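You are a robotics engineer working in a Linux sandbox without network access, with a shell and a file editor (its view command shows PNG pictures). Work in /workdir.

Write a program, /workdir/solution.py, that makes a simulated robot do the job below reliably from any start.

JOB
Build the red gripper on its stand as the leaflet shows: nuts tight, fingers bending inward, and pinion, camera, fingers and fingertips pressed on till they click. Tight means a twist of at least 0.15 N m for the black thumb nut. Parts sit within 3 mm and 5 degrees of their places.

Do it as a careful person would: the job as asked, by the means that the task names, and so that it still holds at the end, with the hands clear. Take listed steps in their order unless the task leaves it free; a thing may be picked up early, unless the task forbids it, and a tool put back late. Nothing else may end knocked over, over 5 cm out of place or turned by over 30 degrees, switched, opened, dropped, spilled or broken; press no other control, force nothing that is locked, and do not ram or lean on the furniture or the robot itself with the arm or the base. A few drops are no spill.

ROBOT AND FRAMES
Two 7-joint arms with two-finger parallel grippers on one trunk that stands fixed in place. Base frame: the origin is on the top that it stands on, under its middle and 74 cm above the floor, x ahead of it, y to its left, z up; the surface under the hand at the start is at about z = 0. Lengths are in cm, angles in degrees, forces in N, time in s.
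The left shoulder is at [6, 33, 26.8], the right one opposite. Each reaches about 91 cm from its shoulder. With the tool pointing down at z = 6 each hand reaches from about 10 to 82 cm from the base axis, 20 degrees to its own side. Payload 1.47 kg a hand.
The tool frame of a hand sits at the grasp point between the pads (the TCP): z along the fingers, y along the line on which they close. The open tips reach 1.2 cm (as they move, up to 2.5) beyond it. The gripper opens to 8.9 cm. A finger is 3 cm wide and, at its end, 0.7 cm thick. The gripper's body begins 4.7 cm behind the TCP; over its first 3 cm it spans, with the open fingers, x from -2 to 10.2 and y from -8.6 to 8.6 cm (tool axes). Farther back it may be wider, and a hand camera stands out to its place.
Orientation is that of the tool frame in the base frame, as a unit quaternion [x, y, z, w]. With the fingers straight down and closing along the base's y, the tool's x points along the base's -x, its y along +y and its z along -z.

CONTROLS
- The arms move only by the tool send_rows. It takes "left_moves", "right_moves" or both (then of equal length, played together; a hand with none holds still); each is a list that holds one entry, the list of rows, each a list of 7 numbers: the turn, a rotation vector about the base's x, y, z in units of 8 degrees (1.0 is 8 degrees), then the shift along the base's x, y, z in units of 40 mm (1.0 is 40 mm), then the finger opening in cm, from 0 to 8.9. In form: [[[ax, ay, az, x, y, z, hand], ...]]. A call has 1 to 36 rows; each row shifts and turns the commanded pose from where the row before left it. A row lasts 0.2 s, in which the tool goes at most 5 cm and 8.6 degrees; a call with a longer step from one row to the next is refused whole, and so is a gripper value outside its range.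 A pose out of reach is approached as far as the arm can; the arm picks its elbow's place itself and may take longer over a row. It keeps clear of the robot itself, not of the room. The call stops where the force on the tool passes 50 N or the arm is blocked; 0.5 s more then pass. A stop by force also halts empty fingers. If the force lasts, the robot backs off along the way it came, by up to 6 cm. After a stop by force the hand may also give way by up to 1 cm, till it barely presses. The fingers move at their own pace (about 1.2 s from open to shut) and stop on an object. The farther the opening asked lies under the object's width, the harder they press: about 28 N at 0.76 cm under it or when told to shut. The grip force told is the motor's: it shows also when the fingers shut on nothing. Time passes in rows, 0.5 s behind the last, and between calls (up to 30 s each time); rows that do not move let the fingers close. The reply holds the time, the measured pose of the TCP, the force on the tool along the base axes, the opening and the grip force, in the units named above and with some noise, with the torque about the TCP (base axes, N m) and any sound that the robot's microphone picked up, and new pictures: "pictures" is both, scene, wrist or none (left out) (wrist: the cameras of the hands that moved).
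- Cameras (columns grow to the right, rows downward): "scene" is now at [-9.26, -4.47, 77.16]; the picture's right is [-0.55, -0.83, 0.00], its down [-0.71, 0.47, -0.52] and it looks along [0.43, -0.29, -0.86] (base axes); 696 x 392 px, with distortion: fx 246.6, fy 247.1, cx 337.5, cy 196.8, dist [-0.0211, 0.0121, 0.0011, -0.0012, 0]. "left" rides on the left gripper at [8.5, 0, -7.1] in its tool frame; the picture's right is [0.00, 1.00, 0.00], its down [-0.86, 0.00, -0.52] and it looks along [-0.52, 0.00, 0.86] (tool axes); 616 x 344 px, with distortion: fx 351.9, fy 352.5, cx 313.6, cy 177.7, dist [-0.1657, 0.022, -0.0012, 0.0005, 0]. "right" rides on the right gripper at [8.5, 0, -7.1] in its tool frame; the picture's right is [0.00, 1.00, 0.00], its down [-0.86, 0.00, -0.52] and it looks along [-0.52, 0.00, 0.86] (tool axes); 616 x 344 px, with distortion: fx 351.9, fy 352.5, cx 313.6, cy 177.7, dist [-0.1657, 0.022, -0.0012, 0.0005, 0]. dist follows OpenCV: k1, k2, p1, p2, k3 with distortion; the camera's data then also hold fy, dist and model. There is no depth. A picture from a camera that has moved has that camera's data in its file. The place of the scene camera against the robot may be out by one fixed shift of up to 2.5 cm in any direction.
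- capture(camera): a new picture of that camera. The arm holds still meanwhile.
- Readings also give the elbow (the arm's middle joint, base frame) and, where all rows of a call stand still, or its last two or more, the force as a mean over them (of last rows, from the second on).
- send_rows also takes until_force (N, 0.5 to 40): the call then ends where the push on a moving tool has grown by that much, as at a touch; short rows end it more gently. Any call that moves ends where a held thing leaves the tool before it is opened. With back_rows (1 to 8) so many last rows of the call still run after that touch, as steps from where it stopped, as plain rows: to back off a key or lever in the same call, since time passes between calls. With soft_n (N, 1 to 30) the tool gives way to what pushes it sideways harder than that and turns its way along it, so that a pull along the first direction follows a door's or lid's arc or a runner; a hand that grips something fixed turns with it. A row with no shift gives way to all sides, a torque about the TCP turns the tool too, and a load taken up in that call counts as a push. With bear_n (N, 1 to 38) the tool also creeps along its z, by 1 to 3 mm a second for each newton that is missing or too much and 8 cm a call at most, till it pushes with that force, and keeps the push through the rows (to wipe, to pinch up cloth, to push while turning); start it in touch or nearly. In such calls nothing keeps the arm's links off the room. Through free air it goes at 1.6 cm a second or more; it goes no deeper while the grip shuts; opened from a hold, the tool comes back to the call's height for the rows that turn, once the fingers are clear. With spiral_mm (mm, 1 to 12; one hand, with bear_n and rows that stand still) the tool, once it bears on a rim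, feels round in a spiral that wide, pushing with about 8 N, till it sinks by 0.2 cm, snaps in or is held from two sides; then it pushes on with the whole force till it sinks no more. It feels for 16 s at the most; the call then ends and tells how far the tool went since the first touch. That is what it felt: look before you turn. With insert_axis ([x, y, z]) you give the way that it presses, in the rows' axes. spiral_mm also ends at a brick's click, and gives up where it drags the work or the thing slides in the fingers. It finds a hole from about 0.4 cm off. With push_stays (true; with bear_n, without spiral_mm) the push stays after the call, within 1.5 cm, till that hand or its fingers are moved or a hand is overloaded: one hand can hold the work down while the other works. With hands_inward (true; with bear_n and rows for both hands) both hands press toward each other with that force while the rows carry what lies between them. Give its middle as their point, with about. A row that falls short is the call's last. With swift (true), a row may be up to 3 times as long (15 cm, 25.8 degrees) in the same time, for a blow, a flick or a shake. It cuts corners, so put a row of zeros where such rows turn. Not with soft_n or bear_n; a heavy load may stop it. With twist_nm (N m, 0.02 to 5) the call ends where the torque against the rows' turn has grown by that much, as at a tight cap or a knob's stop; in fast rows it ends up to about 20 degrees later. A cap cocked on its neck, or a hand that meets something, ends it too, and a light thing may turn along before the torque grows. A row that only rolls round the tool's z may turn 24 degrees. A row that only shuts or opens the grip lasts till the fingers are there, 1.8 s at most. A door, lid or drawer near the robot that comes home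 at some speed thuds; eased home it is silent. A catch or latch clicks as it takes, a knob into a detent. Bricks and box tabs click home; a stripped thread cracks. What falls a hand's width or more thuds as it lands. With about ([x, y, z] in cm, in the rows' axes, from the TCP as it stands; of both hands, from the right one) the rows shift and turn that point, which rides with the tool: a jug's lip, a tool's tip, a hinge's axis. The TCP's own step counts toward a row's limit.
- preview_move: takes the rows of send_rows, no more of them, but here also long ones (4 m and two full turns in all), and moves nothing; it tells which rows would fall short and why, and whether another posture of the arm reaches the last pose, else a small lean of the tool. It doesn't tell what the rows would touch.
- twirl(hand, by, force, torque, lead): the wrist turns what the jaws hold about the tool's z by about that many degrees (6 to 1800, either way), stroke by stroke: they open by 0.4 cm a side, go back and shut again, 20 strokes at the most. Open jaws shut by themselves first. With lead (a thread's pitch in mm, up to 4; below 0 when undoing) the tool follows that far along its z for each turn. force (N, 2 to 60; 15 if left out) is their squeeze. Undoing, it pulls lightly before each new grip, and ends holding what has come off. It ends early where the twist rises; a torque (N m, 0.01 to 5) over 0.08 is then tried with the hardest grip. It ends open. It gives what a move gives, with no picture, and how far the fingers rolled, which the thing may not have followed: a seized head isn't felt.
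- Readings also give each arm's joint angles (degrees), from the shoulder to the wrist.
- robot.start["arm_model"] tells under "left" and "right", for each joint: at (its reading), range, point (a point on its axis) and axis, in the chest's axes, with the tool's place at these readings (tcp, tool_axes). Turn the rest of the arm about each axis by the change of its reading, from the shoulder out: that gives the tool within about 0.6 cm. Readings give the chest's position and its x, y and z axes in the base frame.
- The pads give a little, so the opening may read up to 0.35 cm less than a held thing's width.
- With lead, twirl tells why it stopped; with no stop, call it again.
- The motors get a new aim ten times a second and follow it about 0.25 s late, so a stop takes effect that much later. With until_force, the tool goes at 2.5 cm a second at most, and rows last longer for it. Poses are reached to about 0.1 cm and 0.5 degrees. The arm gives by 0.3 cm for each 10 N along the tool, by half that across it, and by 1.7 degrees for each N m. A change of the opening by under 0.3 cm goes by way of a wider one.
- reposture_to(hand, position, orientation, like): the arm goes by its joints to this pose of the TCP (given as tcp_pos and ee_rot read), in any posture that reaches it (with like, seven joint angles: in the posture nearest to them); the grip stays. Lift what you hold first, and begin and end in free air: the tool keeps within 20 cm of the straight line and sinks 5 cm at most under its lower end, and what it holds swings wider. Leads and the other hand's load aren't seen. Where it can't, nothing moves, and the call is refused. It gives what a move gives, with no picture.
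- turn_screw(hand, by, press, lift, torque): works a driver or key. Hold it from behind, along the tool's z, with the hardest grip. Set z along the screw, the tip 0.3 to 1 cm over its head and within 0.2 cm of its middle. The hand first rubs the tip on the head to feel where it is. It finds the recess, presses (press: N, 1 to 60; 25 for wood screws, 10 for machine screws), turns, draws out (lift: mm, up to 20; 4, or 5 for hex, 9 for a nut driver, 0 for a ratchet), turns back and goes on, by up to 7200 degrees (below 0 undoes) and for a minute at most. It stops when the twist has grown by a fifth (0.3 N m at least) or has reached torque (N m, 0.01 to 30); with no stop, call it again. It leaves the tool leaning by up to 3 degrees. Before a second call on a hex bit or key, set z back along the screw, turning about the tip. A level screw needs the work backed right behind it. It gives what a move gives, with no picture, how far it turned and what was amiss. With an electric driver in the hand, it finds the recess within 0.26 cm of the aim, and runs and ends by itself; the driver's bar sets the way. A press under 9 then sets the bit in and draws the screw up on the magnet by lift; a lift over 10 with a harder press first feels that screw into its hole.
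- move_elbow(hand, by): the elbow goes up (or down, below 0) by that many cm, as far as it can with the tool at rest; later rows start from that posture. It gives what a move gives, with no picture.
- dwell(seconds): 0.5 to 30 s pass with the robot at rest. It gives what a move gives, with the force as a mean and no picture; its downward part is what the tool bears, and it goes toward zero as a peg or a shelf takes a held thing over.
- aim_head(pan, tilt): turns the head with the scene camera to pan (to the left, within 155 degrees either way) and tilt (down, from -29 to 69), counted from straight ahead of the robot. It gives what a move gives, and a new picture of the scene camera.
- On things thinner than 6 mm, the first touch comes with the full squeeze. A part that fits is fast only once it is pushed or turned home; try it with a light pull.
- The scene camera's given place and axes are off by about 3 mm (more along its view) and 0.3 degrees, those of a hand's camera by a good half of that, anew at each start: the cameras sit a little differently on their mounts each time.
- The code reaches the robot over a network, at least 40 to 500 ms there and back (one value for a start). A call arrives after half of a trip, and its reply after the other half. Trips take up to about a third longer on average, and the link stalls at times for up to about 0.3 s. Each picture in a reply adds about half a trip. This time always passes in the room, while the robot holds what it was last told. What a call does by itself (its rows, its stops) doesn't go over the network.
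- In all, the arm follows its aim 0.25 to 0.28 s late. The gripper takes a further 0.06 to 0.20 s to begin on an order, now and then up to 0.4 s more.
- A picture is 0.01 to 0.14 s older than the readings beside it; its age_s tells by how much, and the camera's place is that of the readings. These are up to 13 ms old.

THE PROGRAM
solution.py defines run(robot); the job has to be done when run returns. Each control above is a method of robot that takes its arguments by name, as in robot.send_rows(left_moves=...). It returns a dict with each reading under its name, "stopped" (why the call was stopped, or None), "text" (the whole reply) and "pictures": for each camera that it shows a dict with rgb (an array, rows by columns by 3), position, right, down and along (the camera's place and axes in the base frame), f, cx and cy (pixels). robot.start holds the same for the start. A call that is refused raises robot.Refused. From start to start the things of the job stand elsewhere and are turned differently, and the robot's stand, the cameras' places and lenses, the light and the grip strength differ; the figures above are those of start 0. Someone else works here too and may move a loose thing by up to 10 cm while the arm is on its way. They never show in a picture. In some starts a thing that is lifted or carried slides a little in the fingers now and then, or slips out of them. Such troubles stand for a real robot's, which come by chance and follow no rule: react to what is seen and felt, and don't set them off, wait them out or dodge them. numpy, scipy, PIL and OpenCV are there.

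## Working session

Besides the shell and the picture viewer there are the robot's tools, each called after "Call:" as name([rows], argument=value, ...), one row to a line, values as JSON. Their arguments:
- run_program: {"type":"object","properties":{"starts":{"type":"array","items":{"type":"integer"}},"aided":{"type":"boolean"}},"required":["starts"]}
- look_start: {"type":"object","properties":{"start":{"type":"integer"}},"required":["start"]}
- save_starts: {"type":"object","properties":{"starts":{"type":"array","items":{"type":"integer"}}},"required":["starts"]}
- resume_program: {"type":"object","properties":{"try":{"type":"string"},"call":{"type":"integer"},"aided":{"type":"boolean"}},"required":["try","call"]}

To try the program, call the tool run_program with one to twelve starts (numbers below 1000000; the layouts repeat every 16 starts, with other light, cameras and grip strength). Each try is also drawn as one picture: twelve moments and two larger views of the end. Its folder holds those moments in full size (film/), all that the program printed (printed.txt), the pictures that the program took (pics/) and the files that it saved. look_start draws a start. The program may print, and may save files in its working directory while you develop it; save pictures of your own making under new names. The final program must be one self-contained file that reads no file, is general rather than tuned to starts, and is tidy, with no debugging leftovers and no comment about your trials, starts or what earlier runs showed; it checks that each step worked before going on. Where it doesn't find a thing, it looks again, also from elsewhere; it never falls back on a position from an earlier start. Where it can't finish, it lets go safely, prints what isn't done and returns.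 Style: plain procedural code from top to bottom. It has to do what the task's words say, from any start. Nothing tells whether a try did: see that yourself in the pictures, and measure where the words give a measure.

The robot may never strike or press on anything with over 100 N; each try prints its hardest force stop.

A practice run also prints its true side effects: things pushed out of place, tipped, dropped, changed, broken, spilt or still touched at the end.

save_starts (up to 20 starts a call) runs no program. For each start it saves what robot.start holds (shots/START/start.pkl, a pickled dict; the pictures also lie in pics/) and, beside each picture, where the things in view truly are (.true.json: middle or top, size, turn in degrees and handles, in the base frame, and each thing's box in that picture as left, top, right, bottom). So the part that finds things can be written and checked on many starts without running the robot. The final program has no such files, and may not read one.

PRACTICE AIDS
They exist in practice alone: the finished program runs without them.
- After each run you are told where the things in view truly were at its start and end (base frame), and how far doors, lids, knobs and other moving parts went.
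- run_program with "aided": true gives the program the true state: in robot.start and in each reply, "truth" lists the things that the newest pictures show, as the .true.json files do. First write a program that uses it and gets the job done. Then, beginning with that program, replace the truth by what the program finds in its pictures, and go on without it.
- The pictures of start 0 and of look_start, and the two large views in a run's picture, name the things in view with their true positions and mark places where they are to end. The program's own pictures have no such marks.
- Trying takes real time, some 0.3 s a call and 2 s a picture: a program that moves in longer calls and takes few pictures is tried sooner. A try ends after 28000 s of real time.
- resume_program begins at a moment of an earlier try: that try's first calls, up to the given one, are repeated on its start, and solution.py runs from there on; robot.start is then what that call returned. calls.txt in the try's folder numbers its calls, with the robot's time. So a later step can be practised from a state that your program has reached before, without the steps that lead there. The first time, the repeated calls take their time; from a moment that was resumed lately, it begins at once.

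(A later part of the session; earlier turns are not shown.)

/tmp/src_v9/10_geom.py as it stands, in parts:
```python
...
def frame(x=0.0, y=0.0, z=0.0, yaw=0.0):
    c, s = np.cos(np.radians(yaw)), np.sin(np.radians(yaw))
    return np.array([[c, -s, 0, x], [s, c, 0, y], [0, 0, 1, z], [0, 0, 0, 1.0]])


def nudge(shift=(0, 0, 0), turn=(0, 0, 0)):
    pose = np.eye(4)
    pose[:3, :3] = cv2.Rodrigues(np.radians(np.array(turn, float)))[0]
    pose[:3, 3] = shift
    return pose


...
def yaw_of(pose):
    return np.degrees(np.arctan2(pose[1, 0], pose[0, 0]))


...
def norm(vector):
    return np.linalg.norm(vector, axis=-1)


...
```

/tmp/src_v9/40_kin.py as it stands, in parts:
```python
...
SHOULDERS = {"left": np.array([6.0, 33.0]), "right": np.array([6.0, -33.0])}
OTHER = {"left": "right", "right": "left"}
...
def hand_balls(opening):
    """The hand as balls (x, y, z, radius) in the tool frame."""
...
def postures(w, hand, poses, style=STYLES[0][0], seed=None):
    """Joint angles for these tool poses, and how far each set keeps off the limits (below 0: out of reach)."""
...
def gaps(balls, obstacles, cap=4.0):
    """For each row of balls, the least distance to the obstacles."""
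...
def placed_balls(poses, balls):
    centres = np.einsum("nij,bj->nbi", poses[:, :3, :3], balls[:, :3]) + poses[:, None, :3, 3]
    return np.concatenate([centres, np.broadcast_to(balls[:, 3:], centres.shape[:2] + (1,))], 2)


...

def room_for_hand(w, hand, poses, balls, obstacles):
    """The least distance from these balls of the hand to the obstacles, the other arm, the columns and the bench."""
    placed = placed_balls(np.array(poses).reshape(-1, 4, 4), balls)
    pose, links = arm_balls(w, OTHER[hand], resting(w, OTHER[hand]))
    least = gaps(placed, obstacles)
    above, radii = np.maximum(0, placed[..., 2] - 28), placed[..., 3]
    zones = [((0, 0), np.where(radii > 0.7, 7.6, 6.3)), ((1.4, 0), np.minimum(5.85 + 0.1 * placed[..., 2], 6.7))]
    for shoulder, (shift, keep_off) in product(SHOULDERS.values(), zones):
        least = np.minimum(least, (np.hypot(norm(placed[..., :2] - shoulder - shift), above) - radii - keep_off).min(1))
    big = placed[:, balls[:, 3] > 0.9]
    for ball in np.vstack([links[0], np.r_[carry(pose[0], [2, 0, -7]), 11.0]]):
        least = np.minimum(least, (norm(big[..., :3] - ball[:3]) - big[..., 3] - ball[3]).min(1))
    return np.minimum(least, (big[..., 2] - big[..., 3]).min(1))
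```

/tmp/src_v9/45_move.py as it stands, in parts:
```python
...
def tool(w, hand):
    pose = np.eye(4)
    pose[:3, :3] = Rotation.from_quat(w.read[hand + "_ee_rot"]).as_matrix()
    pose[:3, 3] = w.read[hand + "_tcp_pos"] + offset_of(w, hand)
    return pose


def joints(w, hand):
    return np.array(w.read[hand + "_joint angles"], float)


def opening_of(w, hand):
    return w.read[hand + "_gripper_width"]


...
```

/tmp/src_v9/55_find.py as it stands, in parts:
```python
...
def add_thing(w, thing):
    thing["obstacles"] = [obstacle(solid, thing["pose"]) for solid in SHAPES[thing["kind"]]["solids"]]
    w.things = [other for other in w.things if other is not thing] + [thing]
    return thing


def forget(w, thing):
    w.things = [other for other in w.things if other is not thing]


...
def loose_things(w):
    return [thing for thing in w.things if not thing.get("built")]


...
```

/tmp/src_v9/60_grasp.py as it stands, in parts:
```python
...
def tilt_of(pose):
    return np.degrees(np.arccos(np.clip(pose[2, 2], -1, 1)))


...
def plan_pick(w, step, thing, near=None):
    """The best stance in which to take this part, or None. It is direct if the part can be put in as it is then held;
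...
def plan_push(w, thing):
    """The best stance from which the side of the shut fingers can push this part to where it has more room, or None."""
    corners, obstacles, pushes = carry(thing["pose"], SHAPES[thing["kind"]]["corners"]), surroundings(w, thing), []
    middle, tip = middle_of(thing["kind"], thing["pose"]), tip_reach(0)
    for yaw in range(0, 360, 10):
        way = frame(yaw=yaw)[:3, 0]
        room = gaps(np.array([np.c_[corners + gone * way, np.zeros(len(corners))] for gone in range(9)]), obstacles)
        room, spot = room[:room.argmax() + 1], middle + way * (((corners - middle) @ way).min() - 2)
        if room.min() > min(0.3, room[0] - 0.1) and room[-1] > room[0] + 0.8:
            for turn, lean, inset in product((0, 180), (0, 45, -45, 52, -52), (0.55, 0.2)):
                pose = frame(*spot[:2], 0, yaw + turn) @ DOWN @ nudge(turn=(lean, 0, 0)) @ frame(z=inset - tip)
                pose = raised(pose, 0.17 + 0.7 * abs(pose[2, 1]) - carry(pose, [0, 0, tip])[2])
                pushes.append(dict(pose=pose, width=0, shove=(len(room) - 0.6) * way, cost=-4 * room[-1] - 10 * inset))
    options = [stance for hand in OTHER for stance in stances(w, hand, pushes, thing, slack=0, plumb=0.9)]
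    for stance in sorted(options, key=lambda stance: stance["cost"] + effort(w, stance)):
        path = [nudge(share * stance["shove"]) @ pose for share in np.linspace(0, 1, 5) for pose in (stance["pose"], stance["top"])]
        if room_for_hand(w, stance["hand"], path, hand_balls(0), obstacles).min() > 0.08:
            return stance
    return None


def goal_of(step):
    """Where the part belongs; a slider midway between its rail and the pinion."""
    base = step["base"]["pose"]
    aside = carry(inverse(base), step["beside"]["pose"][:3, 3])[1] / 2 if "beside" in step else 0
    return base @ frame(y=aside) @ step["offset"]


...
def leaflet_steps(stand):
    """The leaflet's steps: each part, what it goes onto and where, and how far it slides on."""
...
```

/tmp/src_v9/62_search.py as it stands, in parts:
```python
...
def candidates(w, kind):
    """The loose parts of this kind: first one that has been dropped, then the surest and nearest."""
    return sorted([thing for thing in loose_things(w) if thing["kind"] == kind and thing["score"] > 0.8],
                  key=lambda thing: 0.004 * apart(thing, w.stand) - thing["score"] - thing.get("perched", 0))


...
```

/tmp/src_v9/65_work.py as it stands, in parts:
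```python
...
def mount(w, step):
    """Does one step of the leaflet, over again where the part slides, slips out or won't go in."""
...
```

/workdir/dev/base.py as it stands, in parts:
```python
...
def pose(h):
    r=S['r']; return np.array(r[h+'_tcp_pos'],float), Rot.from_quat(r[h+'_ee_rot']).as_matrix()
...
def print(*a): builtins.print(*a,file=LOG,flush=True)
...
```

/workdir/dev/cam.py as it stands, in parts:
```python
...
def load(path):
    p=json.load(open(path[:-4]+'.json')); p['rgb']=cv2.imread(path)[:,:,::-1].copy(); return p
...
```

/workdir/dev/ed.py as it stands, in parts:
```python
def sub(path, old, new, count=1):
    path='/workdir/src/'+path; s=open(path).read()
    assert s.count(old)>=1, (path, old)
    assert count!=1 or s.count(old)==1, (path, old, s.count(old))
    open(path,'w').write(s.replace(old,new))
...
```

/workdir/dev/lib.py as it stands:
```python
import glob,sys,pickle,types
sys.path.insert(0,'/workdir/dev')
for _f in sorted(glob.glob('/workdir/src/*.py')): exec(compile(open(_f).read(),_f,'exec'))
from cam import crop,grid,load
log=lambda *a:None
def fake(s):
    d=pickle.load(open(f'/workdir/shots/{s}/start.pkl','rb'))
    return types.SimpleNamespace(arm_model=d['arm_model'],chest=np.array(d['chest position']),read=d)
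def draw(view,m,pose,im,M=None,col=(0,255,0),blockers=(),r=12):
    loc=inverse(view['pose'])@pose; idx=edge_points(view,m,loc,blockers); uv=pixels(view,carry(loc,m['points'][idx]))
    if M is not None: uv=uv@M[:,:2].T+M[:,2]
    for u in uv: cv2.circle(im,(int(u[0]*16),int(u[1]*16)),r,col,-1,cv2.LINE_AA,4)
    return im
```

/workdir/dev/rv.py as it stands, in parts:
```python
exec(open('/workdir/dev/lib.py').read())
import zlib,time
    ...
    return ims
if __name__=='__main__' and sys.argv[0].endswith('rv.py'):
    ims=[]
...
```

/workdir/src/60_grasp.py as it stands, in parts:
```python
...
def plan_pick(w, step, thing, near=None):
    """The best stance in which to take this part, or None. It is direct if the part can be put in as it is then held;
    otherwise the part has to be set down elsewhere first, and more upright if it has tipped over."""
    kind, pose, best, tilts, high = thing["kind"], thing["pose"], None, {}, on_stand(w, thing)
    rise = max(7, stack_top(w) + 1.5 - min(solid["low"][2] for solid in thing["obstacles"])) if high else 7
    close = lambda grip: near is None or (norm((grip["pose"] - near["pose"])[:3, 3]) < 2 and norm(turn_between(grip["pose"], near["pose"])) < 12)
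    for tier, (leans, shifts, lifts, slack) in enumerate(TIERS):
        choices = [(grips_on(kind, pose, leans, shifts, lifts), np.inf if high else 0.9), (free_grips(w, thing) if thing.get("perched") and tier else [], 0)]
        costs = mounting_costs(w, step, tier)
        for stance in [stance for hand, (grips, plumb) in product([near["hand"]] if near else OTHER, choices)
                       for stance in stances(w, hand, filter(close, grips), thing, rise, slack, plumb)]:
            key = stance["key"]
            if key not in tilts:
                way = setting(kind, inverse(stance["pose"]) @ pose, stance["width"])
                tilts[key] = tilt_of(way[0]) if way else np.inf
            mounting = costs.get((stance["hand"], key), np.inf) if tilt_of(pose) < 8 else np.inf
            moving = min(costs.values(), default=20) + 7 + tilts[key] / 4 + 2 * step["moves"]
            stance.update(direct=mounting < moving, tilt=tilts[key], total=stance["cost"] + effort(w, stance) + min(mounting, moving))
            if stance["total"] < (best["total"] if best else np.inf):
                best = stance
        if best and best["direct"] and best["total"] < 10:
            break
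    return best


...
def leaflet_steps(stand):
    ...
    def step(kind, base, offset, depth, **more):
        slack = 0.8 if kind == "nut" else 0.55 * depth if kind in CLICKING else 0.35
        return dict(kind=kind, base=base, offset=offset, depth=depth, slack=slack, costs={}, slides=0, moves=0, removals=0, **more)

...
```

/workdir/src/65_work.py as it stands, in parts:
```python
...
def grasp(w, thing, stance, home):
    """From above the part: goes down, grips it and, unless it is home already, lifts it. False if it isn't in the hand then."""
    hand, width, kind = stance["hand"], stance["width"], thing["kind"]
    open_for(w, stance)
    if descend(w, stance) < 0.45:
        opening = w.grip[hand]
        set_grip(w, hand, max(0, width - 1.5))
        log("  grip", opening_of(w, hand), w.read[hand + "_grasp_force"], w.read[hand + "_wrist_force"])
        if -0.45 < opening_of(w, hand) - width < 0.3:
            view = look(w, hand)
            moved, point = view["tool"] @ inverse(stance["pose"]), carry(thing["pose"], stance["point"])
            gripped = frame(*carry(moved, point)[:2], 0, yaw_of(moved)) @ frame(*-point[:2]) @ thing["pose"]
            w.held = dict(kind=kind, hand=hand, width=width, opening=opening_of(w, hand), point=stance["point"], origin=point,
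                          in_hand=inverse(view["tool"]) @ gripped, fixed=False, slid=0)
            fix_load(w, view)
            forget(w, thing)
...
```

```bash
cd /workdir; awk '$1>=44 && $1<=60' runs/020_start11/texts.txt | sed -E 's/left_[a-z_ ]*: (\[[^]]*\]|[-0-9.]*) \| //g; s/chest.*//; s/right_(wrist_force|torque|grasp_force|elbow): (\[[^]]*\]|[-0-9.]*) \| //g' | cut -c1-400; echo; grep -h "robot's body" runs/*/texts.txt | awk '{print $2,$3,$4}' | sort | uniq -c; grep -h -o "(row [0-9]*: the arm would meet[^)]*)" runs/*/texts.txt | sort | uniq -c | sort -rn | head -30
```

```text
44 reposture_to {'hand': 'right'} time: 92.4 | right_tcp_pos: [13.1, 21.92, 11.21] | right_ee_rot: [0.854, -0.47, -0.196, -0.108] | right_gripper_width: 2.52 | right_joint angles: [77.7, 15.7, 2.0, 123.6, 39.7, 26.6, 103.6] | 
46 send_rows {'until_force': 5} time: 97.1 | right_tcp_pos: [11.51, 24.52, 4.95] | right_ee_rot: [0.853, -0.471, -0.196, -0.109] | right_gripper_width: 2.52 | right_joint angles: [77.4, 27.2, 6.0, 118.5, 44.5, 19.5, 99.5] | right hand out of reach, approached as far as the arm can: row 16 (row 16: the arm would meet the robot's body; short by 0.5 cm and 0.0 degrees) | right joints allow a turn abo
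47 send_rows {} time: 99.5 | right_tcp_pos: [13.42, 21.52, 12.83] | right_ee_rot: [0.853, -0.471, -0.196, -0.109] | right_gripper_width: 2.52 | right_joint angles: [77.1, 13.3, 1.9, 124.1, 37.7, 28.5, 105.2] | right joints allow a turn about the tool's z of: [70.0, -350.0] | 
48 reposture_to {'hand': 'right'} time: 101.6 | right_tcp_pos: [13.16, 21.95, 11.25] | right_ee_rot: [0.854, -0.47, -0.195, -0.108] | right_gripper_width: 2.52 | right_joint angles: [76.9, 15.8, 2.7, 123.6, 39.3, 26.6, 103.7] | 
50 send_rows {'until_force': 5} time: 107.3 | right_tcp_pos: [11.04, 24.82, 3.03] | right_ee_rot: [0.839, -0.495, -0.193, -0.114] | right_gripper_width: 2.52 | right_joint angles: [77.0, 30.2, 8.1, 118.2, 45.9, 14.9, 101.4] | right joints allow a turn about the tool's z of: [20.0, -10.0] | 
51 send_rows {} time: 108.5 | right_tcp_pos: [11.09, 24.87, 3.27] | right_ee_rot: [0.839, -0.495, -0.193, -0.115] | right_mean force: [-0.02, -0.87, 2.03] | right_gripper_width: 0.15 | right_joint angles: [77.0, 29.9, 8.1, 118.3, 45.9, 15.0, 101.5] | right joints allow a turn about the tool's z of: [60.0, -50.0] | 
52 send_rows {} time: 109.7 | right_tcp_pos: [11.03, 24.81, 3.02] | right_ee_rot: [0.839, -0.495, -0.193, -0.115] | right_mean force: [0.51, -0.44, 1.29] | right_gripper_width: 2.48 | right_joint angles: [76.9, 30.2, 8.3, 118.3, 46.2, 14.7, 101.1] | right joints allow a turn about the tool's z of: [20.0, -10.0] | 
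53 send_rows {} time: 112.2 | right_tcp_pos: [12.73, 21.69, 11.12] | right_ee_rot: [0.84, -0.495, -0.193, -0.115] | right_gripper_width: 2.48 | right_joint angles: [77.5, 15.0, 3.4, 125.4, 39.5, 23.7, 107.4] | right joints allow a turn about the tool's z of: [70.0, -350.0] | 
54 reposture_to {'hand': 'right'} time: 113.9 | right_tcp_pos: [12.74, 21.68, 11.24] | right_ee_rot: [0.839, -0.495, -0.193, -0.115] | right_gripper_width: 2.48 | right_joint angles: [77.5, 14.9, 3.4, 125.4, 39.3, 23.8, 107.6] | 
56 reposture_to {'hand': 'right'} time: 116.3 | right_tcp_pos: [12.99, 21.88, 11.24] | right_ee_rot: [0.845, -0.485, -0.194, -0.114] | right_gripper_width: 2.48 | right_joint angles: [76.9, 15.3, 3.5, 124.6, 39.3, 24.8, 106.0] | 
58 send_rows {'until_force': 5} time: 122.6 | right_tcp_pos: [11.29, 25.0, 3.01] | right_ee_rot: [0.855, -0.467, -0.199, -0.109] | right_gripper_width: 2.48 | right_joint angles: [111.0, 35.3, -30.9, 113.6, 72.9, 33.2, 82.7] | right joints allow a turn about the tool's z of: [20.0, -10.0] | 
59 send_rows {} time: 123.8 | right_tcp_pos: [11.32, 25.03, 3.16] | right_ee_rot: [0.855, -0.467, -0.2, -0.109] | right_mean force: [0.32, -0.4, 1.99] | right_gripper_width: 0.08 | right_joint angles: [111.1, 35.1, -31.0, 113.7, 72.9, 33.2, 82.7] | right joints allow a turn about the tool's z of: [60.0, -40.0] | 
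60 send_rows {} time: 125.2 | right_tcp_pos: [11.32, 24.99, 2.98] | right_ee_rot: [0.855, -0.467, -0.199, -0.109] | right_mean force: [0.08, -0.56, 1.35] | right_gripper_width: 2.49 | right_joint angles: [110.9, 35.3, -30.8, 113.7, 73.1, 33.1, 82.5] | right joints allow a turn about the tool's z of: [20.0, -10.0] | 

      2 send_rows {'until_force': 15}
     40 send_rows {'until_force': 5}
      4 send_rows {} time:
      9 (row 13: the arm would meet the robot's body; short by 0.5 cm and 0.0 degrees)
      9 (row 12: the arm would meet the robot's body; short by 0.5 cm and 0.0 degrees)
      5 (row 12: the arm would meet the robot's body; short by 0.4 cm and 0.0 degrees)
      5 (row 11: the arm would meet the robot's body; short by 0.5 cm and 0.0 degrees)
      4 (row 13: the arm would meet the robot's body; short by 0.4 cm and 0.0 degrees)
      2 (row 1: the arm would meet the robot's body; short by 0.3 cm and 0.0 degrees)
      2 (row 11: the arm would meet the robot's body; short by 0.4 cm and 0.0 degrees)
      1 (row 9: the arm would meet the robot's body; short by 0.4 cm and 0.0 degrees)
      1 (row 9: the arm would meet the robot's body; short by 0.3 cm and 0.0 degrees)
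      1 (row 7: the arm would meet the robot's body; short by 0.4 cm and 0.0 degrees)
      1 (row 7: the arm would meet the robot's body; short by 0.3 cm and 0.0 degrees)
      1 (row 5: the arm would meet the other arm; short by 0.9 cm and 0.0 degrees)
      1 (row 1: the arm would meet the robot's body; short by 0.5 cm and 0.0 degrees)
      1 (row 1: the arm would meet the robot's body; short by 0.4 cm and 0.0 degrees)
      1 (row 16: the arm would meet the robot's body; short by 0.5 cm and 0.0 degrees)
      1 (row 14: the arm would meet the robot's body; short by 0.6 cm and 0.0 degrees)
      1 (row 11: the arm would meet the robot's body; short by 0.3 cm and 0.0 degrees)
      1 (row 10: the arm would meet the robot's body; short by 0.4 cm and 0.0 degrees)
```

```bash
cd /workdir; for r in 018_start11 019_start11; do echo == $r; sed -E 's/left_[a-z_ ]*: (\[[^]]*\]|[-0-9.]*) \| //g; s/chest.*//; s/right_(wrist_force|torque|grasp_force|elbow|gripper_width): (\[[^]]*\]|[-0-9.]*) \| //g; s/right_joint angles: \[[^]]*\]//; s/right joints allow.*//' runs/$r/texts.txt | cut -c1-260 | head -24; done
```

```text
== 018_start11
1 reposture_to {'hand': 'left'} time: 3.9 | right_tcp_pos: [38.9, 4.54, 33.36] | right_ee_rot: [0.0, 1.0, 0.0, 0.0] |  | 
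2 send_rows {} time: 5.5 | right_tcp_pos: [38.91, 4.53, 33.35] | right_ee_rot: [0.001, 1.0, 0.0, 0.0] | right_mean force: [0.23, 0.06, 0.17] |  | 
3 reposture_to {'hand': 'right'} time: 11.7 | right_tcp_pos: [12.7, 14.55, 22.0] | right_ee_rot: [0.867, -0.498, 0.001, 0.0] |  | 
4 reposture_to {'hand': 'right'} time: 13.0 | right_tcp_pos: [13.5, 20.02, 9.48] | right_ee_rot: [0.867, -0.498, 0.0, -0.001] |  | 
5 send_rows {'until_force': 3} time: 20.9 | right_tcp_pos: [12.63, 21.51, 9.47] | right_ee_rot: [0.867, -0.498, 0.0, -0.002] |  | 
6 send_rows {} time: 21.9 | right_tcp_pos: [13.56, 20.01, 9.56] | right_ee_rot: [0.865, -0.502, 0.0, 0.003] |  | 
7 reposture_to {'hand': 'right'} time: 26.6 | right_tcp_pos: [13.48, 19.97, 9.5] | right_ee_rot: [0.496, 0.858, 0.066, -0.114] |  | 
8 send_rows {'until_force': 3} time: 34.5 | right_tcp_pos: [13.49, 19.98, 9.5] | right_ee_rot: [0.497, 0.858, 0.066, -0.114] |  | 
9 send_rows {} time: 35.5 | right_tcp_pos: [13.48, 19.98, 9.5] | right_ee_rot: [0.497, 0.858, 0.066, -0.114] |  | 
10 reposture_to {'hand': 'right'} time: 39.8 | right_tcp_pos: [13.5, 20.02, 9.47] | right_ee_rot: [0.859, -0.496, -0.111, -0.066] |  | 
11 send_rows {'until_force': 3} time: 47.7 | right_tcp_pos: [11.17, 24.31, 9.45] | right_ee_rot: [0.859, -0.495, -0.111, -0.066] |  | 
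12 send_rows {} time: 49.1 | right_tcp_pos: [13.43, 20.02, 9.53] | right_ee_rot: [0.858, -0.496, -0.115, -0.064] |  | 
13 reposture_to {'hand': 'right'} time: 54.1 | right_tcp_pos: [13.48, 20.05, 9.49] | right_ee_rot: [0.483, 0.837, 0.131, -0.223] |  | 
14 send_rows {'until_force': 3} time: 62.0 | right_tcp_pos: [12.02, 22.66, 9.49] | right_ee_rot: [0.483, 0.837, 0.13, -0.223] |  | 
15 send_rows {} time: 63.2 | right_tcp_pos: [13.51, 20.07, 9.52] | right_ee_rot: [0.484, 0.836, 0.128, -0.226] |  | 
16 reposture_to {'hand': 'right'} time: 67.5 | right_tcp_pos: [13.47, 20.05, 9.51] | right_ee_rot: [0.837, -0.482, -0.224, -0.13] |  | 
17 send_rows {'until_force': 3} time: 75.4 | right_tcp_pos: [11.2, 24.29, 9.58] | right_ee_rot: [0.838, -0.481, -0.224, -0.13] |  | 
18 send_rows {} time: 76.8 | right_tcp_pos: [13.44, 20.02, 9.4] | right_ee_rot: [0.835, -0.485, -0.223, -0.131] |  | 
19 reposture_to {'hand': 'right'} time: 80.1 | right_tcp_pos: [11.74, -0.49, 35.96] | right_ee_rot: [0.54, 0.841, -0.001, -0.003] |  | 
20 reposture_to {'hand': 'right'} time: 82.7 | right_tcp_pos: [13.49, 20.01, 9.47] | right_ee_rot: [0.462, 0.801, 0.189, -0.332] |  | 
21 send_rows {'until_force': 3} time: 90.6 | right_tcp_pos: [11.32, 24.01, 9.51] | right_ee_rot: [0.462, 0.801, 0.189, -0.331] |  | 
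22 send_rows {} time: 92.0 | right_tcp_pos: [13.55, 19.96, 9.52] | right_ee_rot: [0.462, 0.799, 0.194, -0.334] |  | 
23 reposture_to {'hand': 'right'} time: 93.2 | right_tcp_pos: [13.44, 20.02, 9.53] | right_ee_rot: [0.438, 0.758, 0.242, -0.419] |  | 
24 send_rows {'until_force': 3} time: 101.1 | right_tcp_pos: [11.17, 24.2, 9.54] | right_ee_rot: [0.438, 0.758, 0.242, -0.419] |  | 
== 019_start11
1 reposture_to {'hand': 'left'} time: 3.9 | right_tcp_pos: [38.9, 4.54, 33.36] | right_ee_rot: [0.0, 1.0, 0.0, 0.0] |  | 
2 send_rows {} time: 5.5 | right_tcp_pos: [38.91, 4.53, 33.35] | right_ee_rot: [0.001, 1.0, 0.0, 0.0] | right_mean force: [0.23, 0.06, 0.17] |  | 
3 reposture_to {'hand': 'right'} time: 7.2 | right_tcp_pos: [38.92, -33.06, 36.03] | right_ee_rot: [0.416, 0.909, 0.0, 0.001] |  | 
4 reposture_to {'hand': 'right'} time: 10.6 | right_tcp_pos: [14.46, -46.56, 10.31] | right_ee_rot: [0.844, -0.47, -0.227, -0.125] |  | 
5 send_rows {'until_force': 3} time: 14.1 | right_tcp_pos: [13.4, -44.83, 3.25] | right_ee_rot: [0.845, -0.468, -0.227, -0.125] |  | 
6 send_rows {'until_force': 3} time: 20.0 | right_tcp_pos: [11.03, -40.95, 3.3] | right_ee_rot: [0.845, -0.468, -0.226, -0.124] |  | 
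7 send_rows {} time: 22.3 | right_tcp_pos: [14.43, -46.58, 10.4] | right_ee_rot: [0.845, -0.468, -0.227, -0.126] |  | 
8 reposture_to {'hand': 'right'} time: 23.4 | right_tcp_pos: [14.46, -46.63, 10.26] | right_ee_rot: [0.809, -0.447, -0.333, -0.186] |  | 
9 send_rows {'until_force': 3} time: 27.0 | right_tcp_pos: [13.47, -44.93, 3.2] | right_ee_rot: [0.809, -0.448, -0.333, -0.186] |  | 
10 send_rows {'until_force': 3} time: 32.9 | right_tcp_pos: [11.19, -41.19, 3.25] | right_ee_rot: [0.809, -0.448, -0.333, -0.186] |  | 
11 send_rows {} time: 33.7 | right_tcp_pos: [11.19, -41.19, 3.25] | right_ee_rot: [0.809, -0.448, -0.333, -0.186] |  | right hand out of reach, approached as far as the arm can: row 1 (row 1: the arm would meet the robot's body; short by 0.3 cm and 0.0 degrees
12 send_rows {} time: 34.5 | right_tcp_pos: [11.19, -41.19, 3.25] | right_ee_rot: [0.809, -0.448, -0.333, -0.186] | right_mean force: [0.11, -0.19, -0.09] |  | 
13 reposture_to {'hand': 'right'} time: 36.4 | right_tcp_pos: [22.01, -32.91, 10.35] | right_ee_rot: [0.966, -0.001, -0.259, 0.003] |  | 
14 send_rows {'until_force': 3} time: 40.0 | right_tcp_pos: [19.91, -33.02, 3.35] | right_ee_rot: [0.966, -0.002, -0.26, 0.001] |  | 
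15 send_rows {'until_force': 3} time: 45.9 | right_tcp_pos: [16.03, -32.99, 3.36] | right_ee_rot: [0.966, -0.003, -0.259, 0.001] |  | 
16 send_rows {} time: 48.1 | right_tcp_pos: [22.0, -33.02, 10.26] | right_ee_rot: [0.966, 0.003, -0.26, -0.002] |  | 
17 send_rows {} time: 48.9 | right_tcp_pos: [21.99, -33.01, 10.25] | right_ee_rot: [0.966, 0.003, -0.26, -0.002] | right_mean force: [0.04, -0.08, -0.01] |  | 
18 reposture_to {'hand': 'right'} time: 51.4 | right_tcp_pos: [5.94, -48.99, 10.38] | right_ee_rot: [-0.683, 0.683, 0.183, 0.183] |  | 
19 send_rows {'until_force': 3} time: 55.0 | right_tcp_pos: [5.98, -47.03, 3.32] | right_ee_rot: [0.684, -0.682, -0.184, -0.183] |  | 
20 send_rows {'until_force': 3} time: 60.9 | right_tcp_pos: [5.95, -41.52, 3.37] | right_ee_rot: [0.684, -0.682, -0.184, -0.182] |  | 
21 send_rows {} time: 63.3 | right_tcp_pos: [6.05, -48.95, 10.34] | right_ee_rot: [-0.681, 0.685, 0.183, 0.183] |  | 
22 reposture_to {'hand': 'right'} time: 65.3 | right_tcp_pos: [-1.99, -78.31, 35.97] | right_ee_rot: [-0.643, 0.766, -0.001, -0.001] |  | 
23 send_rows {} time: 66.9 | right_tcp_pos: [-1.98, -78.27, 36.0] | right_ee_rot: [-0.643, 0.766, -0.001, -0.001] | right_mean force: [0.14, 0.03, -0.15] |  | left joints allow a turn about the tool's z of: [170.0, -170.0] | 
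24 reposture_to {'hand': 'left'} time: 69.6 | right_tcp_pos: [-1.99, -78.28, 36.0] | right_ee_rot: [-0.643, 0.766, -0.001, -0.001] |  | 
```

```bash
cd /workdir; cat > dev/t71.py <<'EOF'
import pickle,glob
exec(''.join(open(f).read()+'\n' for f in sorted(glob.glob('/workdir/src/*.py'))))
np.set_printoptions(precision=2,suppress=True,linewidth=200)
stops,free=pickle.load(open('/tmp/stops.pkl','rb'))
stops=[r for r in stops if not r[6].startswith('(row 1:') and 'other arm' not in r[6]]
def pts(rec,ahead=0):
    _,_,h,p,wd,a=rec[:6]
    B=hand_balls(wd); P=placed_balls((p@frame(z=ahead))[None],B)[0]
    s=min(SHOULDERS.values(),key=lambda s:norm(p[:2,3]-s)); P[:,:2]-=s
    return P[P[:,2]<14]
def clear(P,x0,z0,big=False):
    P=P[(P[:,3]>0.7)==big]
    if not len(P): return 99
    return (np.hypot(norm(P[:,:2]-[x0,0]),np.maximum(0,z0-P[:,2]))-P[:,3]).min()
S=[(r,pts(r),pts(r,0.5)) for r in stops if r[3][2,3]<8]; F=[(r,pts(r)) for r in free if r[3][2,3]<12]
F=[f for f in F if clear(f[1],1.4,4)<7.6]
res=[]
for x0 in np.arange(0.6,2.4,0.2):
  for z0 in np.arange(2,8,0.5):
    blocked=np.array([clear(s[2],x0,z0) for s in S if s[0][1]!=222]); ok=np.array([clear(f[1],x0,z0) for f in F]+[clear(s[1],x0,z0) for s in S])
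    res.append((blocked.max()-ok.min(),x0,z0,blocked.max(),np.percentile(blocked,80),ok.min(),np.sort(ok)[3]))
for r in sorted(res)[:8]: print(np.array(r))
_,x0,z0=sorted(res)[0][:3]
for s in S[::2]: print(s[0][0],s[0][1],'lean %.0f'%(180-tilt_of(s[0][3])),'%.2f %.2f | big %.2f'%(clear(s[1],x0,z0),clear(s[2],x0,z0),clear(s[2],x0,z0,True)))
for f in sorted(F,key=lambda f:clear(f[1],x0,z0))[:14]: print(f[0][0],f[0][1],'%.2f'%clear(f[1],x0,z0),f[0][3][:3,3],'lean %.0f'%(180-tilt_of(f[0][3])))
EOF
python3 dev/t71.py
```

```text
[0.44 1.8  5.   6.88 6.78 6.44 6.54]
[0.49 1.6  5.   7.04 6.87 6.55 6.58]
[0.54 1.8  5.5  7.01 6.94 6.47 6.64]
[0.54 1.6  5.5  7.11 6.97 6.56 6.74]
[0.55 1.8  4.5  6.83 6.69 6.28 6.43]
[0.58 2.   5.   6.93 6.7  6.34 6.4 ]
[0.61 1.6  4.5  7.   6.8  6.39 6.54]
[0.62 1.4  5.   7.21 7.   6.58 6.66]
020_start11 46 lean 26 6.91 6.80 | big 8.28
022_start22 440 lean 58 6.92 6.55 | big 9.42
022_start22 449 lean 58 6.96 6.59 | big 9.47
022_start22 458 lean 58 7.02 6.65 | big 9.53
022_start22 467 lean 30 6.96 6.81 | big 8.35
022_start22 477 lean 58 6.92 6.55 | big 9.48
022_start22 487 lean 58 6.98 6.62 | big 9.48
022_start22 496 lean 58 6.97 6.61 | big 9.49
022_start22 505 lean 30 6.98 6.83 | big 8.40
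022_start22 513 lean 58 6.98 6.62 | big 9.50
022_start22 523 lean 30 6.92 6.73 | big 8.40
022_start22 531 lean 58 6.96 6.60 | big 9.48
022_start22 539 lean 58 6.93 6.57 | big 9.44
026_start9 270 lean 36 7.01 6.88 | big 8.04
026_start9 722 lean 37 6.91 6.77 | big 8.31
029_start107 267 lean 58 6.88 6.65 | big 8.35
029_start107 305 lean 30 6.93 6.74 | big 8.15
029_start107 333 lean 45 6.92 6.73 | big 8.18
029_start107 354 lean 58 7.00 6.87 | big 7.07
029_start107 388 lean 45 6.89 6.69 | big 8.16
019_start11 10 6.44 [ 11.19 -41.19   3.25] lean 45
019_start11 12 6.44 [ 11.19 -41.19   3.25] lean 45
018_start11 24 6.47 [11.17 24.2   9.54] lean 58
018_start11 45 6.54 [ 6.89 23.51  9.49] lean 58
019_start11 15 6.58 [ 16.03 -32.99   3.36] lean 30
019_start11 32 6.63 [ 16.05 -33.01   3.33] lean 30
019_start11 6 6.63 [ 11.03 -40.95   3.3 ] lean 30
019_start11 20 6.66 [  5.95 -41.52   3.37] lean 30
018_start11 17 6.74 [11.2  24.29  9.58] lean 30
018_start11 21 6.80 [11.32 24.01  9.51] lean 45
026_start9 723 6.82 [ 15.89 -38.29   4.09] lean 37
018_start11 42 6.83 [ 6.89 23.31  9.47] lean 45
018_start11 39 6.85 [ 6.87 23.54  9.46] lean 30
026_start9 693 6.87 [ 15.98 -38.31   4.35] lean 37
```

```bash
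cd /workdir; ls /tmp/det*.pkl 2>/dev/null | wc -l; ls runs/*/cp0_*.pkl | sed -E 's/runs\/([0-9]+)_start([0-9]+).*/\1 \2/' | awk '{printf "%s:%s(%d) ", $1,$2,$2%16}'; echo; sed -n 1,200p src/55_find.py | grep -n "^def " ; grep -n "^def " src/55_find.py src/61_astray.py src/50_bench.py; sed -n '/^def add_thing/,/^def built_things/p;/^def notice/,$p' src/55_find.py
```

```text
16
011:1(1) 011:2(2) 012:1(1) 012:12(12) 012:13(13) 012:2(2) 014:1(1) 014:3(3) 014:7(7) 014:9(9) 016:1(1) 016:10(10) 016:12(12) 016:13(13) 016:2(2) 016:7(7) 020:11(11) 020:15(15) 021:11(11) 022:16(0) 022:17(1) 022:18(2) 022:19(3) 022:20(4) 022:21(5) 022:22(6) 022:24(8) 022:25(9) 022:27(11) 022:30(14) 022:31(15) 023:23(7) 023:26(10) 023:28(12) 023:29(13) 023:32(0) 023:33(1) 023:34(2) 023:35(3) 023:36(4) 023:37(5) 023:38(6) 023:47(15) 025:49(1) 025:51(3) 025:53(5) 025:55(7) 025:57(9) 025:60(12) 026:1(1) 026:14(14) 026:3(3) 026:4(4) 026:5(5) 026:9(9) 029:102(6) 029:103(7) 029:104(8) 029:106(10) 029:107(11) 029:108(12) 
5:def shadow_of(solid, eye):
11:def paint(mask, low, scale, outlines):
17:def grown(mask, size):
21:def smoothed(values, weight, size):
30:def open_bench(w, view, points):
44:def morph(mask, how, size):
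48:def tints_of(light, blue, green):
56:def lay_flat(w, view, scale=SCALE, spread=1.25):
99:def stand_drift(w, view):
107:def on_map(flat, layer, points):
113:def learn_bench(w, views):
124:def covered_map(w, layers):
134:def covered_rectangles(w, points, covered, length, depth, yaws, count):
150:def find_leaflets(w, views):
159:def find_stand(w, views):
173:def resting_poses(kind):
197:def outlines_of(kind, pose, eye):
src/55_find.py:5:def shadow_of(solid, eye):
src/55_find.py:11:def paint(mask, low, scale, outlines):
src/55_find.py:17:def grown(mask, size):
src/55_find.py:21:def smoothed(values, weight, size):
src/55_find.py:30:def open_bench(w, view, points):
src/55_find.py:44:def morph(mask, how, size):
src/55_find.py:48:def tints_of(light, blue, green):
src/55_find.py:56:def lay_flat(w, view, scale=SCALE, spread=1.25):
src/55_find.py:99:def stand_drift(w, view):
src/55_find.py:107:def on_map(flat, layer, points):
src/55_find.py:113:def learn_bench(w, views):
src/55_find.py:124:def covered_map(w, layers):
src/55_find.py:134:def covered_rectangles(w, points, covered, length, depth, yaws, count):
src/55_find.py:150:def find_leaflets(w, views):
src/55_find.py:159:def find_stand(w, views):
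src/55_find.py:173:def resting_poses(kind):
src/55_find.py:197:def outlines_of(kind, pose, eye):
src/55_find.py:201:def middle_of(kind, pose):
src/55_find.py:206:def sure_outlines(kind, pose, eye):
src/55_find.py:213:def likeness(patch, kind, pose):
src/55_find.py:224:def placings(patch, kind, rest):
src/55_find.py:254:def markings(flat, kind, pose):
src/55_find.py:278:def name_blob(flat, blob, kinds, tipped):
src/55_find.py:308:def cover_of(flat, kind, pose):
src/55_find.py:314:def parts_in(flat, tipped=()):
src/55_find.py:336:def add_thing(w, thing):
src/55_find.py:342:def forget(w, thing):
src/55_find.py:346:def among(thing, things):
src/55_find.py:350:def loose_things(w):
src/55_find.py:354:def built_things(w):
src/55_find.py:358:def note_clutter(w, flat):
src/55_find.py:375:def follow(w, flat, thing):
src/55_find.py:390:def merit_of(part):
src/55_find.py:395:def apart(first, second):
src/55_find.py:399:def lies_in(first, second):
src/55_find.py:405:def enter(w, part, fresh):
src/55_find.py:419:def notice(w, view):
src/61_astray.py:3:def compare(view, earlier):
src/61_astray.py:17:def known_scene(w, view):
src/61_astray.py:36:def weigh(w, view, kind):
src/61_astray.py:55:def votes_for(views, points):
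src/61_astray.py:63:def rough_poses(w, kind, views, places):
src/61_astray.py:91:def alike(kind, first, second):
src/61_astray.py:98:def fit_freely(w, views, kind, pose, skip=None, tilt=15, reach=8):
src/61_astray.py:110:def buried(w, kind, pose, skip=None):
src/61_astray.py:118:def credit(w, views, kind, pose):
src/61_astray.py:129:def steadied(w, view):
src/61_astray.py:134:def find_astray(w, kind, views, places):
src/61_astray.py:151:def check_stand(w, kind):
src/61_astray.py:164:def look_alikes(kind, pose):
src/61_astray.py:174:def settled(kind, pose):
src/61_astray.py:183:def end_marks(w, views, kind, pose):
src/61_astray.py:194:def likeliest_pose(w, views, thing, home):
src/50_bench.py:3:def shades(rgb, blur):
src/50_bench.py:9:def find_bench(w):
src/50_bench.py:35:def on_bench(w, points, margin=0.0):
src/50_bench.py:40:def clear_sight(w, view, points):
src/50_bench.py:51:def viewpoints(w, hand, height, turns):
src/50_bench.py:63:def survey(w, height, cells, turns=(0, 80, -80), enough=12):
src/50_bench.py:76:def sweep(w, height, cells, turns=(0, 80, -80), enough=8):
src/50_bench.py:93:def bench_cells(w):
def add_thing(w, thing):
    thing["obstacles"] = [obstacle(solid, thing["pose"]) for solid in SHAPES[thing["kind"]]["solids"]]
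    w.things = [other for other in w.things if other is not thing] + [thing]
    return thing


def forget(w, thing):
    w.things = [other for other in w.things if other is not thing]


def among(thing, things):
    return any(thing is other for other in things)


def loose_things(w):
    return [thing for thing in w.things if not thing.get("built")]


def built_things(w):
def notice(w, view):
    """Brings the list of loose things up to date with this view; returns the parts that it shows."""
    flat, found = lay_flat(w, view), []
    for thing in loose_things(w):
        cover, corners = cover_of(flat, thing["kind"], thing["pose"]), carry(thing["pose"], SHAPES[thing["kind"]]["corners"])
        if thing.get("perched") or not cover.any() or clear_sight(w, view, corners).mean() < 0.6:
            continue
        if flat["odd"][cover].mean() < 0.15 and (flat["bare"] | flat["painted"])[cover].mean() > 0.6:
            forget(w, thing)
            w.hints.append((thing["kind"], thing["pose"][:3, 3]))
        elif norm(thing["pose"][:3, 3] - view["pose"][:3, 3]) < 32:
            part = follow(w, flat, thing)
            thing["merit"] = min(thing["merit"], merit_of(part) + 0.2)
            if part["sharpness"] > 14:
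                found.append(part)
    found += parts_in(flat, w.tipped)
    for part in found:
        enter(w, part, found)
    note_clutter(w, flat)
    return [part for part in found if among(part, w.things)]
```

```bash
cd /workdir; cat > dev/t72.py <<'EOF'
# offline planner simulation from a checkpoint: t72.py cpfile[:from[:to]] ...
exec(open('/workdir/dev/lib.py').read())
import zlib,time,os
np.set_printoptions(precision=1,suppress=True,linewidth=200)
N=[0]; WID=[None]; OUT=[]; V=os.environ.get('V')
def _fmt(a):
    if isinstance(a,(float,np.floating)): return f'{a:.2f}'
    if isinstance(a,(list,tuple)): return '('+' '.join(map(_fmt,a))+')'
    return str(a.round().astype(int)) if isinstance(a,np.ndarray) and a.shape==(7,) else str(a)
def log(*a):
    if V: print(*map(_fmt,a))
    if a[0] in ('push','set down','no pick','  no way'): OUT.append(a[0].strip()+':'+str(a[1])+(str(np.round(norm(a[4]),1)) if a[0]=='push' else ''))
def put(w,h,pose,a):
    w.read.update({h+'_tcp_pos':pose[:3,3].copy(),h+'_ee_rot':Rotation.from_matrix(pose[:3,:3]).as_quat(),h+'_joint angles':np.array(a),'stopped':None,h+'_grasp_force':0,h+'_wrist_force':0}); w.aim[h]=pose; N[0]+=1
def jump(w,h,pose,a): put(w,h,pose,a); return True
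def kept_out(w,h,p):
    P=placed_balls(p[None],hand_balls(opening_of(w,h)))[0]; P=P[(P[:,3]<1.9)&(P[:,2]<26)]
    return len(P) and min((np.hypot(norm(P[:,:2]-s-[1.8,0]),np.maximum(0,5-P[:,2]))-P[:,3]).min() for s in SHOULDERS.values())<6.85
def play(w,h,poses,**k):
    a=joints(w,h); last=w.aim[h]
    for p in poses:
        if 'until_force' in k and kept_out(w,h,p): OUT.append('BODY'); break
        a=postures(w,h,p,seed=a)[0][0]; last=p
    put(w,h,last,a); w.read[h+'_gripper_width']=max(w.grip[h],w.held['width'] if w.held and w.held['hand']==h else 0, WID[0] if WID[0] and w.grip[h]<WID[0] else 0); return w.read
_grasp=grasp
def grasp(w,thing,stance,home):
    WID[0]=stance['width']
    try: return _grasp(w,thing,stance,home)
    finally: WID[0]=None
def look(w,h): return dict(tool=tool(w,h))
def notice(w,v):
    seen=[t for t in loose_things(w) if norm((t['pose']-v['tool'])[:2,3])<20]
    for t in seen: t['sharpness']=15
    return seen
def load_moved(w,v,s): return False
def fix_load(w,v): pass
def stand_views(w,h): return []
def look_for(w,kind): OUT.append('LOOKFOR-'+kind); return False
def insert(w,step): return True
def fasten(w,step,stance):
    w.held=None; step.update(pose=goal_of(step),built=True); add_thing(w,step); return True
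def load_cp(f):
    w,steps,_,_=pickle.loads(zlib.decompress(open(f,'rb').read())); w.offsets={h:[np.zeros(3)] for h in OTHER}; w.calibrated=set(OTHER); w.aim={h:tool(w,h) for h in OTHER}
    for a,b in dict(refuted=[],looked=[],dropped=set(),missing=[],before=[]).items(): w.__dict__.setdefault(a,b)
    fresh=leaflet_steps(w.stand)
    for s,t in zip(steps,fresh):
        s['costs']={}
        for k in ('slides','moves','removals'): s.setdefault(k,0)
    return w,steps
def simulate(w,steps,first=0,last=19):
    out=''
    for n,step in enumerate(steps):
        if step.get('built') or n>last: continue
        w.shunned=[]; OUT.clear(); n0=N[0]
        if n<first:
            L=candidates(w,step['kind'])
            if L: forget(w,L[0])
            step.update(pose=goal_of(step),built=True); add_thing(w,step); continue
        if V: print('== step',n,step['kind'])
        ok=mount(w,step)
        if OUT or not ok: out+=f"\n   {n} {step['kind']} {'' if ok else 'FAILED '}{N[0]-n0} calls: "+' '.join(OUT)
        if not ok: w.held=None; step.update(pose=goal_of(step),built=True); add_thing(w,step)
    return out
if __name__=='__main__':
  for arg in sys.argv[1:]:
    f,*r=arg.split(':'); f=f if f.endswith('.pkl') else glob.glob(f'/workdir/runs/{f}/cp0_*.pkl')[0]
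    w,steps=load_cp(f); t0=time.time(); N[0]=0
    out=simulate(w,steps,*map(int,r)); print(f.split('/')[-2],f'{N[0]} calls {time.time()-t0:.0f}s',out,flush=True)
EOF
V=1 python3 dev/t72.py runs/029_start107/cp7_215.pkl:7:7 | cut -c1-170 | head -50
```

```text
== step 7 pinion
fetch finger left [10.8 20.8] 0.00 1.15 (0 180 -30 0 0) [ 83 -16   0 172 -12  54 -10] False 39.97 0.71
  seen (([10.8 20.8] 0.82 0.74 0.00))
  down False [0. 0. 0.]
  grip 2.16 0 0
set down finger [38.  18.3  0. ] 0.00 [ 38  14   0 137 -30  53 -29] -2.93 26.01
  down False [ 0.   0.  -0.4]
push pinion left [10.4 25.9] [4.3 0.8 0. ] [-0.1  0.8 -0.6] [ 80   7   0 160   0  64 -90] 0.33
  down False [0. 0. 0.]
  pushed [4.3 0.8 0. ] None
fetch pinion left [14.5 26.7] 0.00 1.33 (0 0 45 0 0) [ 76  -6   0 169 -21  60 172] False 30.74 0.65
  seen (([14.5 26.7] 0.70 0.76 0.22))
  down False [-0.2 -1.   1.9]
fetch pinion left [14.5 26.7] 0.00 1.33 (0 0 45 0 0) [ 76  -6   0 169 -21  60 172] False 33.70 0.65
  seen (([14.5 26.7] 0.70 0.76 0.22))
  down False [-0.2 -1.   1.9]
fetch pinion left [14.5 26.7] 0.00 1.33 (0 0 45 0 0) [ 76  -6   0 169 -21  60 172] False 37.70 0.65
  seen (([14.5 26.7] 0.70 0.76 0.22))
  down False [-0.2 -1.   1.9]
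fetch camera left [16.2 21.7] 0.00 1.30 (0 0 -30 0 0) [ 76 -21   0 176 -29  50 -24] False 41.07 0.96
  seen (([16.2 21.7] 0.72 0.74 0.20))
  down False [0. 0. 0.]
  grip 2.14 0 0
set down camera [34. 36.  0.] 0.00 [  9   4   0 151 -30  50 -26] -3.69 26.12
  down False [ 0.   0.  -0.4]
fetch pinion right [14.5 26.7] 0.00 1.33 (0 0 58 0 0) [  46   37   35  123 -166   35  149] False 37.95 0.96
  seen (([14.5 26.7] 0.70 0.76 0.22))
  down False [-0.2 -0.8  1.4]
fetch pinion right [14.5 26.7] 0.00 1.33 (0 0 58 0 0) [  46   37   35  123 -166   35  149] False 39.31 0.96
  seen (([14.5 26.7] 0.70 0.76 0.22))
  down False [-0.2 -0.8  1.4]
fetch pinion right [14.5 26.7] 0.00 1.33 (0 0 58 0 0) [  46   37   35  123 -166   35  149] False 43.31 0.96
  seen (([14.5 26.7] 0.70 0.76 0.22))
  down False [-0.2 -0.8  1.4]
fetch pinion left [14.5 26.7] 0.00 1.33 (0 0 58 0 0) [129  15 -45 159  -9  65 166] False 43.67 0.96
  seen (([14.5 26.7] 0.70 0.76 0.22))
  down False [-0.2 -0.8  1.4]
fetch pinion left [14.5 26.7] 0.00 1.33 (0 0 45 0 0) [ 76  -6   0 169 -21  60 172] False 42.17 0.65
  seen (([14.5 26.7] 0.70 0.76 0.22))
  down False [-0.2 -1.   1.9]
fetch pinion left [14.5 26.7] 0.00 1.33 (0 0 58 0 0) [129  15 -45 159  -9  65 166] False 44.87 0.96
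  seen (([14.5 26.7] 0.70 0.76 0.22))
  down False [-0.1 -0.4  1.1]
fetch pinion left [14.5 26.7] 0.00 1.33 (0 0 45 0 0) [ 76  -6   0 169 -21  60 172] False 46.17 0.65
  seen (([14.5 26.7] 0.70 0.76 0.22))
  down False [-0.2 -1.   1.9]
fetch pinion left [14.5 26.7] 0.00 1.33 (0 0 58 0 0) [129  15 -45 159  -9  65 166] False 48.87 0.96
  seen (([14.5 26.7] 0.70 0.76 0.22))
  down False [-0.1 -0.4  1.1]
fetch pinion right [14.5 26.7] 0.00 1.33 (0 0 58 0 0) [  46   37   35  123 -166   35  149] False 49.95 0.96
```

```bash
cd /workdir; cat dev/ed.py; cat > /tmp/e1.py <<'EOF'
exec(open('/workdir/dev/ed.py').read())
sub('40_kin.py','''def room_for_hand(w, hand, poses, balls, obstacles):''','''def column_room(balls):
    """For each row of balls, the least distance to the zones round the arms' columns that the robot keeps its hands out of."""
    heights, radii = balls[..., 2], balls[..., 3]
    zones = [((0, 0), 0, np.where(radii > 0.7, 7.6, 6.3)), ((1.8, 0), 5, np.where(radii > 1.9, 6.4, 6.95))]
    return np.min([np.hypot(norm(balls[..., :2] - shoulder - shift), heights - np.clip(heights, bottom, 28)) - radii - reach
                   for shoulder, (shift, bottom, reach) in product(SHOULDERS.values(), zones)], axis=(0, -1))


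def room_for_hand(w, hand, poses, balls, obstacles):''')
sub('40_kin.py','''    least = gaps(placed, obstacles)
    above, radii = np.maximum(0, placed[..., 2] - 28), placed[..., 3]
    zones = [((0, 0), np.where(radii > 0.7, 7.6, 6.3)), ((1.4, 0), np.minimum(5.85 + 0.1 * placed[..., 2], 6.7))]
    for shoulder, (shift, keep_off) in product(SHOULDERS.values(), zones):
        least = np.minimum(least, (np.hypot(norm(placed[..., :2] - shoulder - shift), above) - radii - keep_off).min(1))
    big = placed[:, balls[:, 3] > 0.9]
''','''    least, big = np.minimum(gaps(placed, obstacles), column_room(placed)), placed[:, balls[:, 3] > 0.9]
''')
sub('60_grasp.py','''        room = gaps(np.array([np.c_[corners + gone * way, np.zeros(len(corners))] for gone in range(9)]), obstacles)
        room, spot = room[:room.argmax() + 1], middle + way * (((corners - middle) @ way).min() - 2)
        if room.min() > min(0.3, room[0] - 0.1) and room[-1] > room[0] + 0.8:
''','''        path = np.array([np.c_[corners + gone * way, np.zeros(len(corners))] for gone in range(9)])
        gap = gaps(path, obstacles)
        room = np.minimum(gap, column_room(path) - 2)[np.minimum.accumulate(gap) > min(0.3, gap[0] - 0.1)]
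        room, spot = room[:room.argmax() + 1], middle + way * (((corners - middle) @ way).min() - 2)
        if room[-1] > room[0] + 0.8:
''')
EOF
python3 /tmp/e1.py; V=1 python3 dev/t72.py runs/029_start107/cp7_215.pkl:7:7 | cut -c1-170 | head -40
```

```text
def sub(path, old, new, count=1):
    path='/workdir/src/'+path; s=open(path).read()
    assert s.count(old)>=1, (path, old)
    assert count!=1 or s.count(old)==1, (path, old, s.count(old))
    open(path,'w').write(s.replace(old,new))
W='65_work.py'
== step 7 pinion
fetch finger left [10.8 20.8] 0.00 1.15 (0 180 -30 0 0) [ 83 -16   0 172 -12  54 -10] False 39.97 0.71
  seen (([10.8 20.8] 0.82 0.74 0.00))
  down False [0. 0. 0.]
  grip 2.16 0 0
set down finger [38.  18.3  0. ] 0.00 [ 38  14   0 137 -30  53 -29] -2.93 26.01
  down False [ 0.   0.  -0.4]
push pinion left [10.4 25.9] [-8.3 -1.5  0. ] [-0.1  0.7 -0.7] [ 65   0   0 165 -12  60 -94] 0.36
  down False [0. 0. 0.]
  pushed [-8.3 -1.5  0. ] None
fetch pinion right [ 2.7 24.6] 0.00 1.33 (0 0 58 0 0) [  84   30    0  125  124   41 -156] False 33.15 0.39
  seen (([ 2.7 24.6] 0.70 0.76 0.22))
  down False [0. 0. 0.]
  grip 2.00 0 0
set down pinion [ 44. -20.   0.] 0.00 [  -6   35    0  115   45   78 -156] -3.00 -13.45
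  down False [ 0.   0.  -0.4]
fetch pinion right [ 44. -20.] 0.00 1.30 (0 0 0 0 0) [ 19  10   0 143   0  26 -71] True 9.21 4.00
  seen (([ 44. -20.] None None None))
  down False [0. 0. 0.]
  grip 2.00 0 0
bring [24.4 16.9 15. ] [  70   21    0  113    0   46 -110] 5.53 0.45
029_start107 38 calls 33s 
   7 pinion 38 calls: set down:finger push:pinion8.4 set down:pinion
```

```bash
cd /workdir; cat > /tmp/a.py <<'EOF'
import sys; sys.argv=['x']
src=open('/workdir/dev/t72.py').read().replace("if __name__=='__main__':","if 0:"); exec(src)
w,steps=load_cp('/workdir/runs/029_start107/cp7_215.pkl')
for t in w.things:
    if norm(t['pose'][:2,3]-[10,26])<22: print(t['kind'],t['pose'][:2,3],round(yaw_of(t['pose'])),t.get('built'),t.get('score'))
for c in w.clutter:
    if norm((c['low']+c['high'])[:2]/2-[10,26])<25: print('clutter',c['low'],c['high'])
pin=candidates(w,'pinion')[0]; forget(w,[t for t in w.things if t['kind']=='finger' and abs(t['pose'][0,3]-10.8)<1][0])
p0=pin['pose'].copy()
for d in [(4.3,.8),(5.3,.9),(6.3,1.1),(7.3,1.3),(8.3,1.5),(-6.3,-1.1),(-8.3,-1.5)]:
    pin['pose']=nudge((*d,0))@p0; add_thing(w,pin); t0=time.time(); s=plan_pick(w,steps[7],pin)
    print(d,pin['pose'][:2,3],s and (s['hand'],s['key'],round(s['total'],1),round(s['room'],2),s['direct']),round(time.time()-t0,1))
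EOF
python3 /tmp/a.py
```

```text
nut [4.2 8.5] -5 None 1.2837286556721916
finger [10.8 20.8] -103 None 1.1538913280725984
camera [16.2 21.7] -4 None 1.3002412926197344
pinion [10.4 25.9] 3 None 1.3253862704689752
stand [24.4 16.9] -90 True None
driver [24.5 13.2] -90 True None
servo [24.4 17.9] -90 True None
sleeve [27.5 23. ] -90 True None
sleeve [21.2 23.1] -90 True None
sleeve [21.3 10.8] -90 True None
deck [24.5 16.9] -90 True None
(4.3, 0.8) [14.7 26.7] ('left', (0, 0, 45, 0, 0), np.float64(34.2), np.float64(0.09), np.False_) 1.1
(5.3, 0.9) [15.7 26.8] ('left', (0, 0, 58, 0, 0), np.float64(36.0), np.float64(0.22), np.False_) 0.6
(6.3, 1.1) [16.7 27. ] ('left', (0, 0, 58, 0, 0), np.float64(34.6), np.float64(0.42), np.False_) 0.7
(7.3, 1.3) [17.7 27.2] ('left', (0, 0, 45, 0, 0), np.float64(25.9), np.float64(0.5), np.False_) 1.0
(8.3, 1.5) [18.7 27.4] ('left', (0, 0, 0, 0, 0), np.float64(22.5), np.float64(0.69), np.True_) 0.8
(-6.3, -1.1) [ 4.1 24.8] None 0.5
(-8.3, -1.5) [ 2.1 24.4] ('left', (0, 0, -36, -0.45, 0), np.float64(31.7), np.float64(0.17), np.False_) 0.7
```

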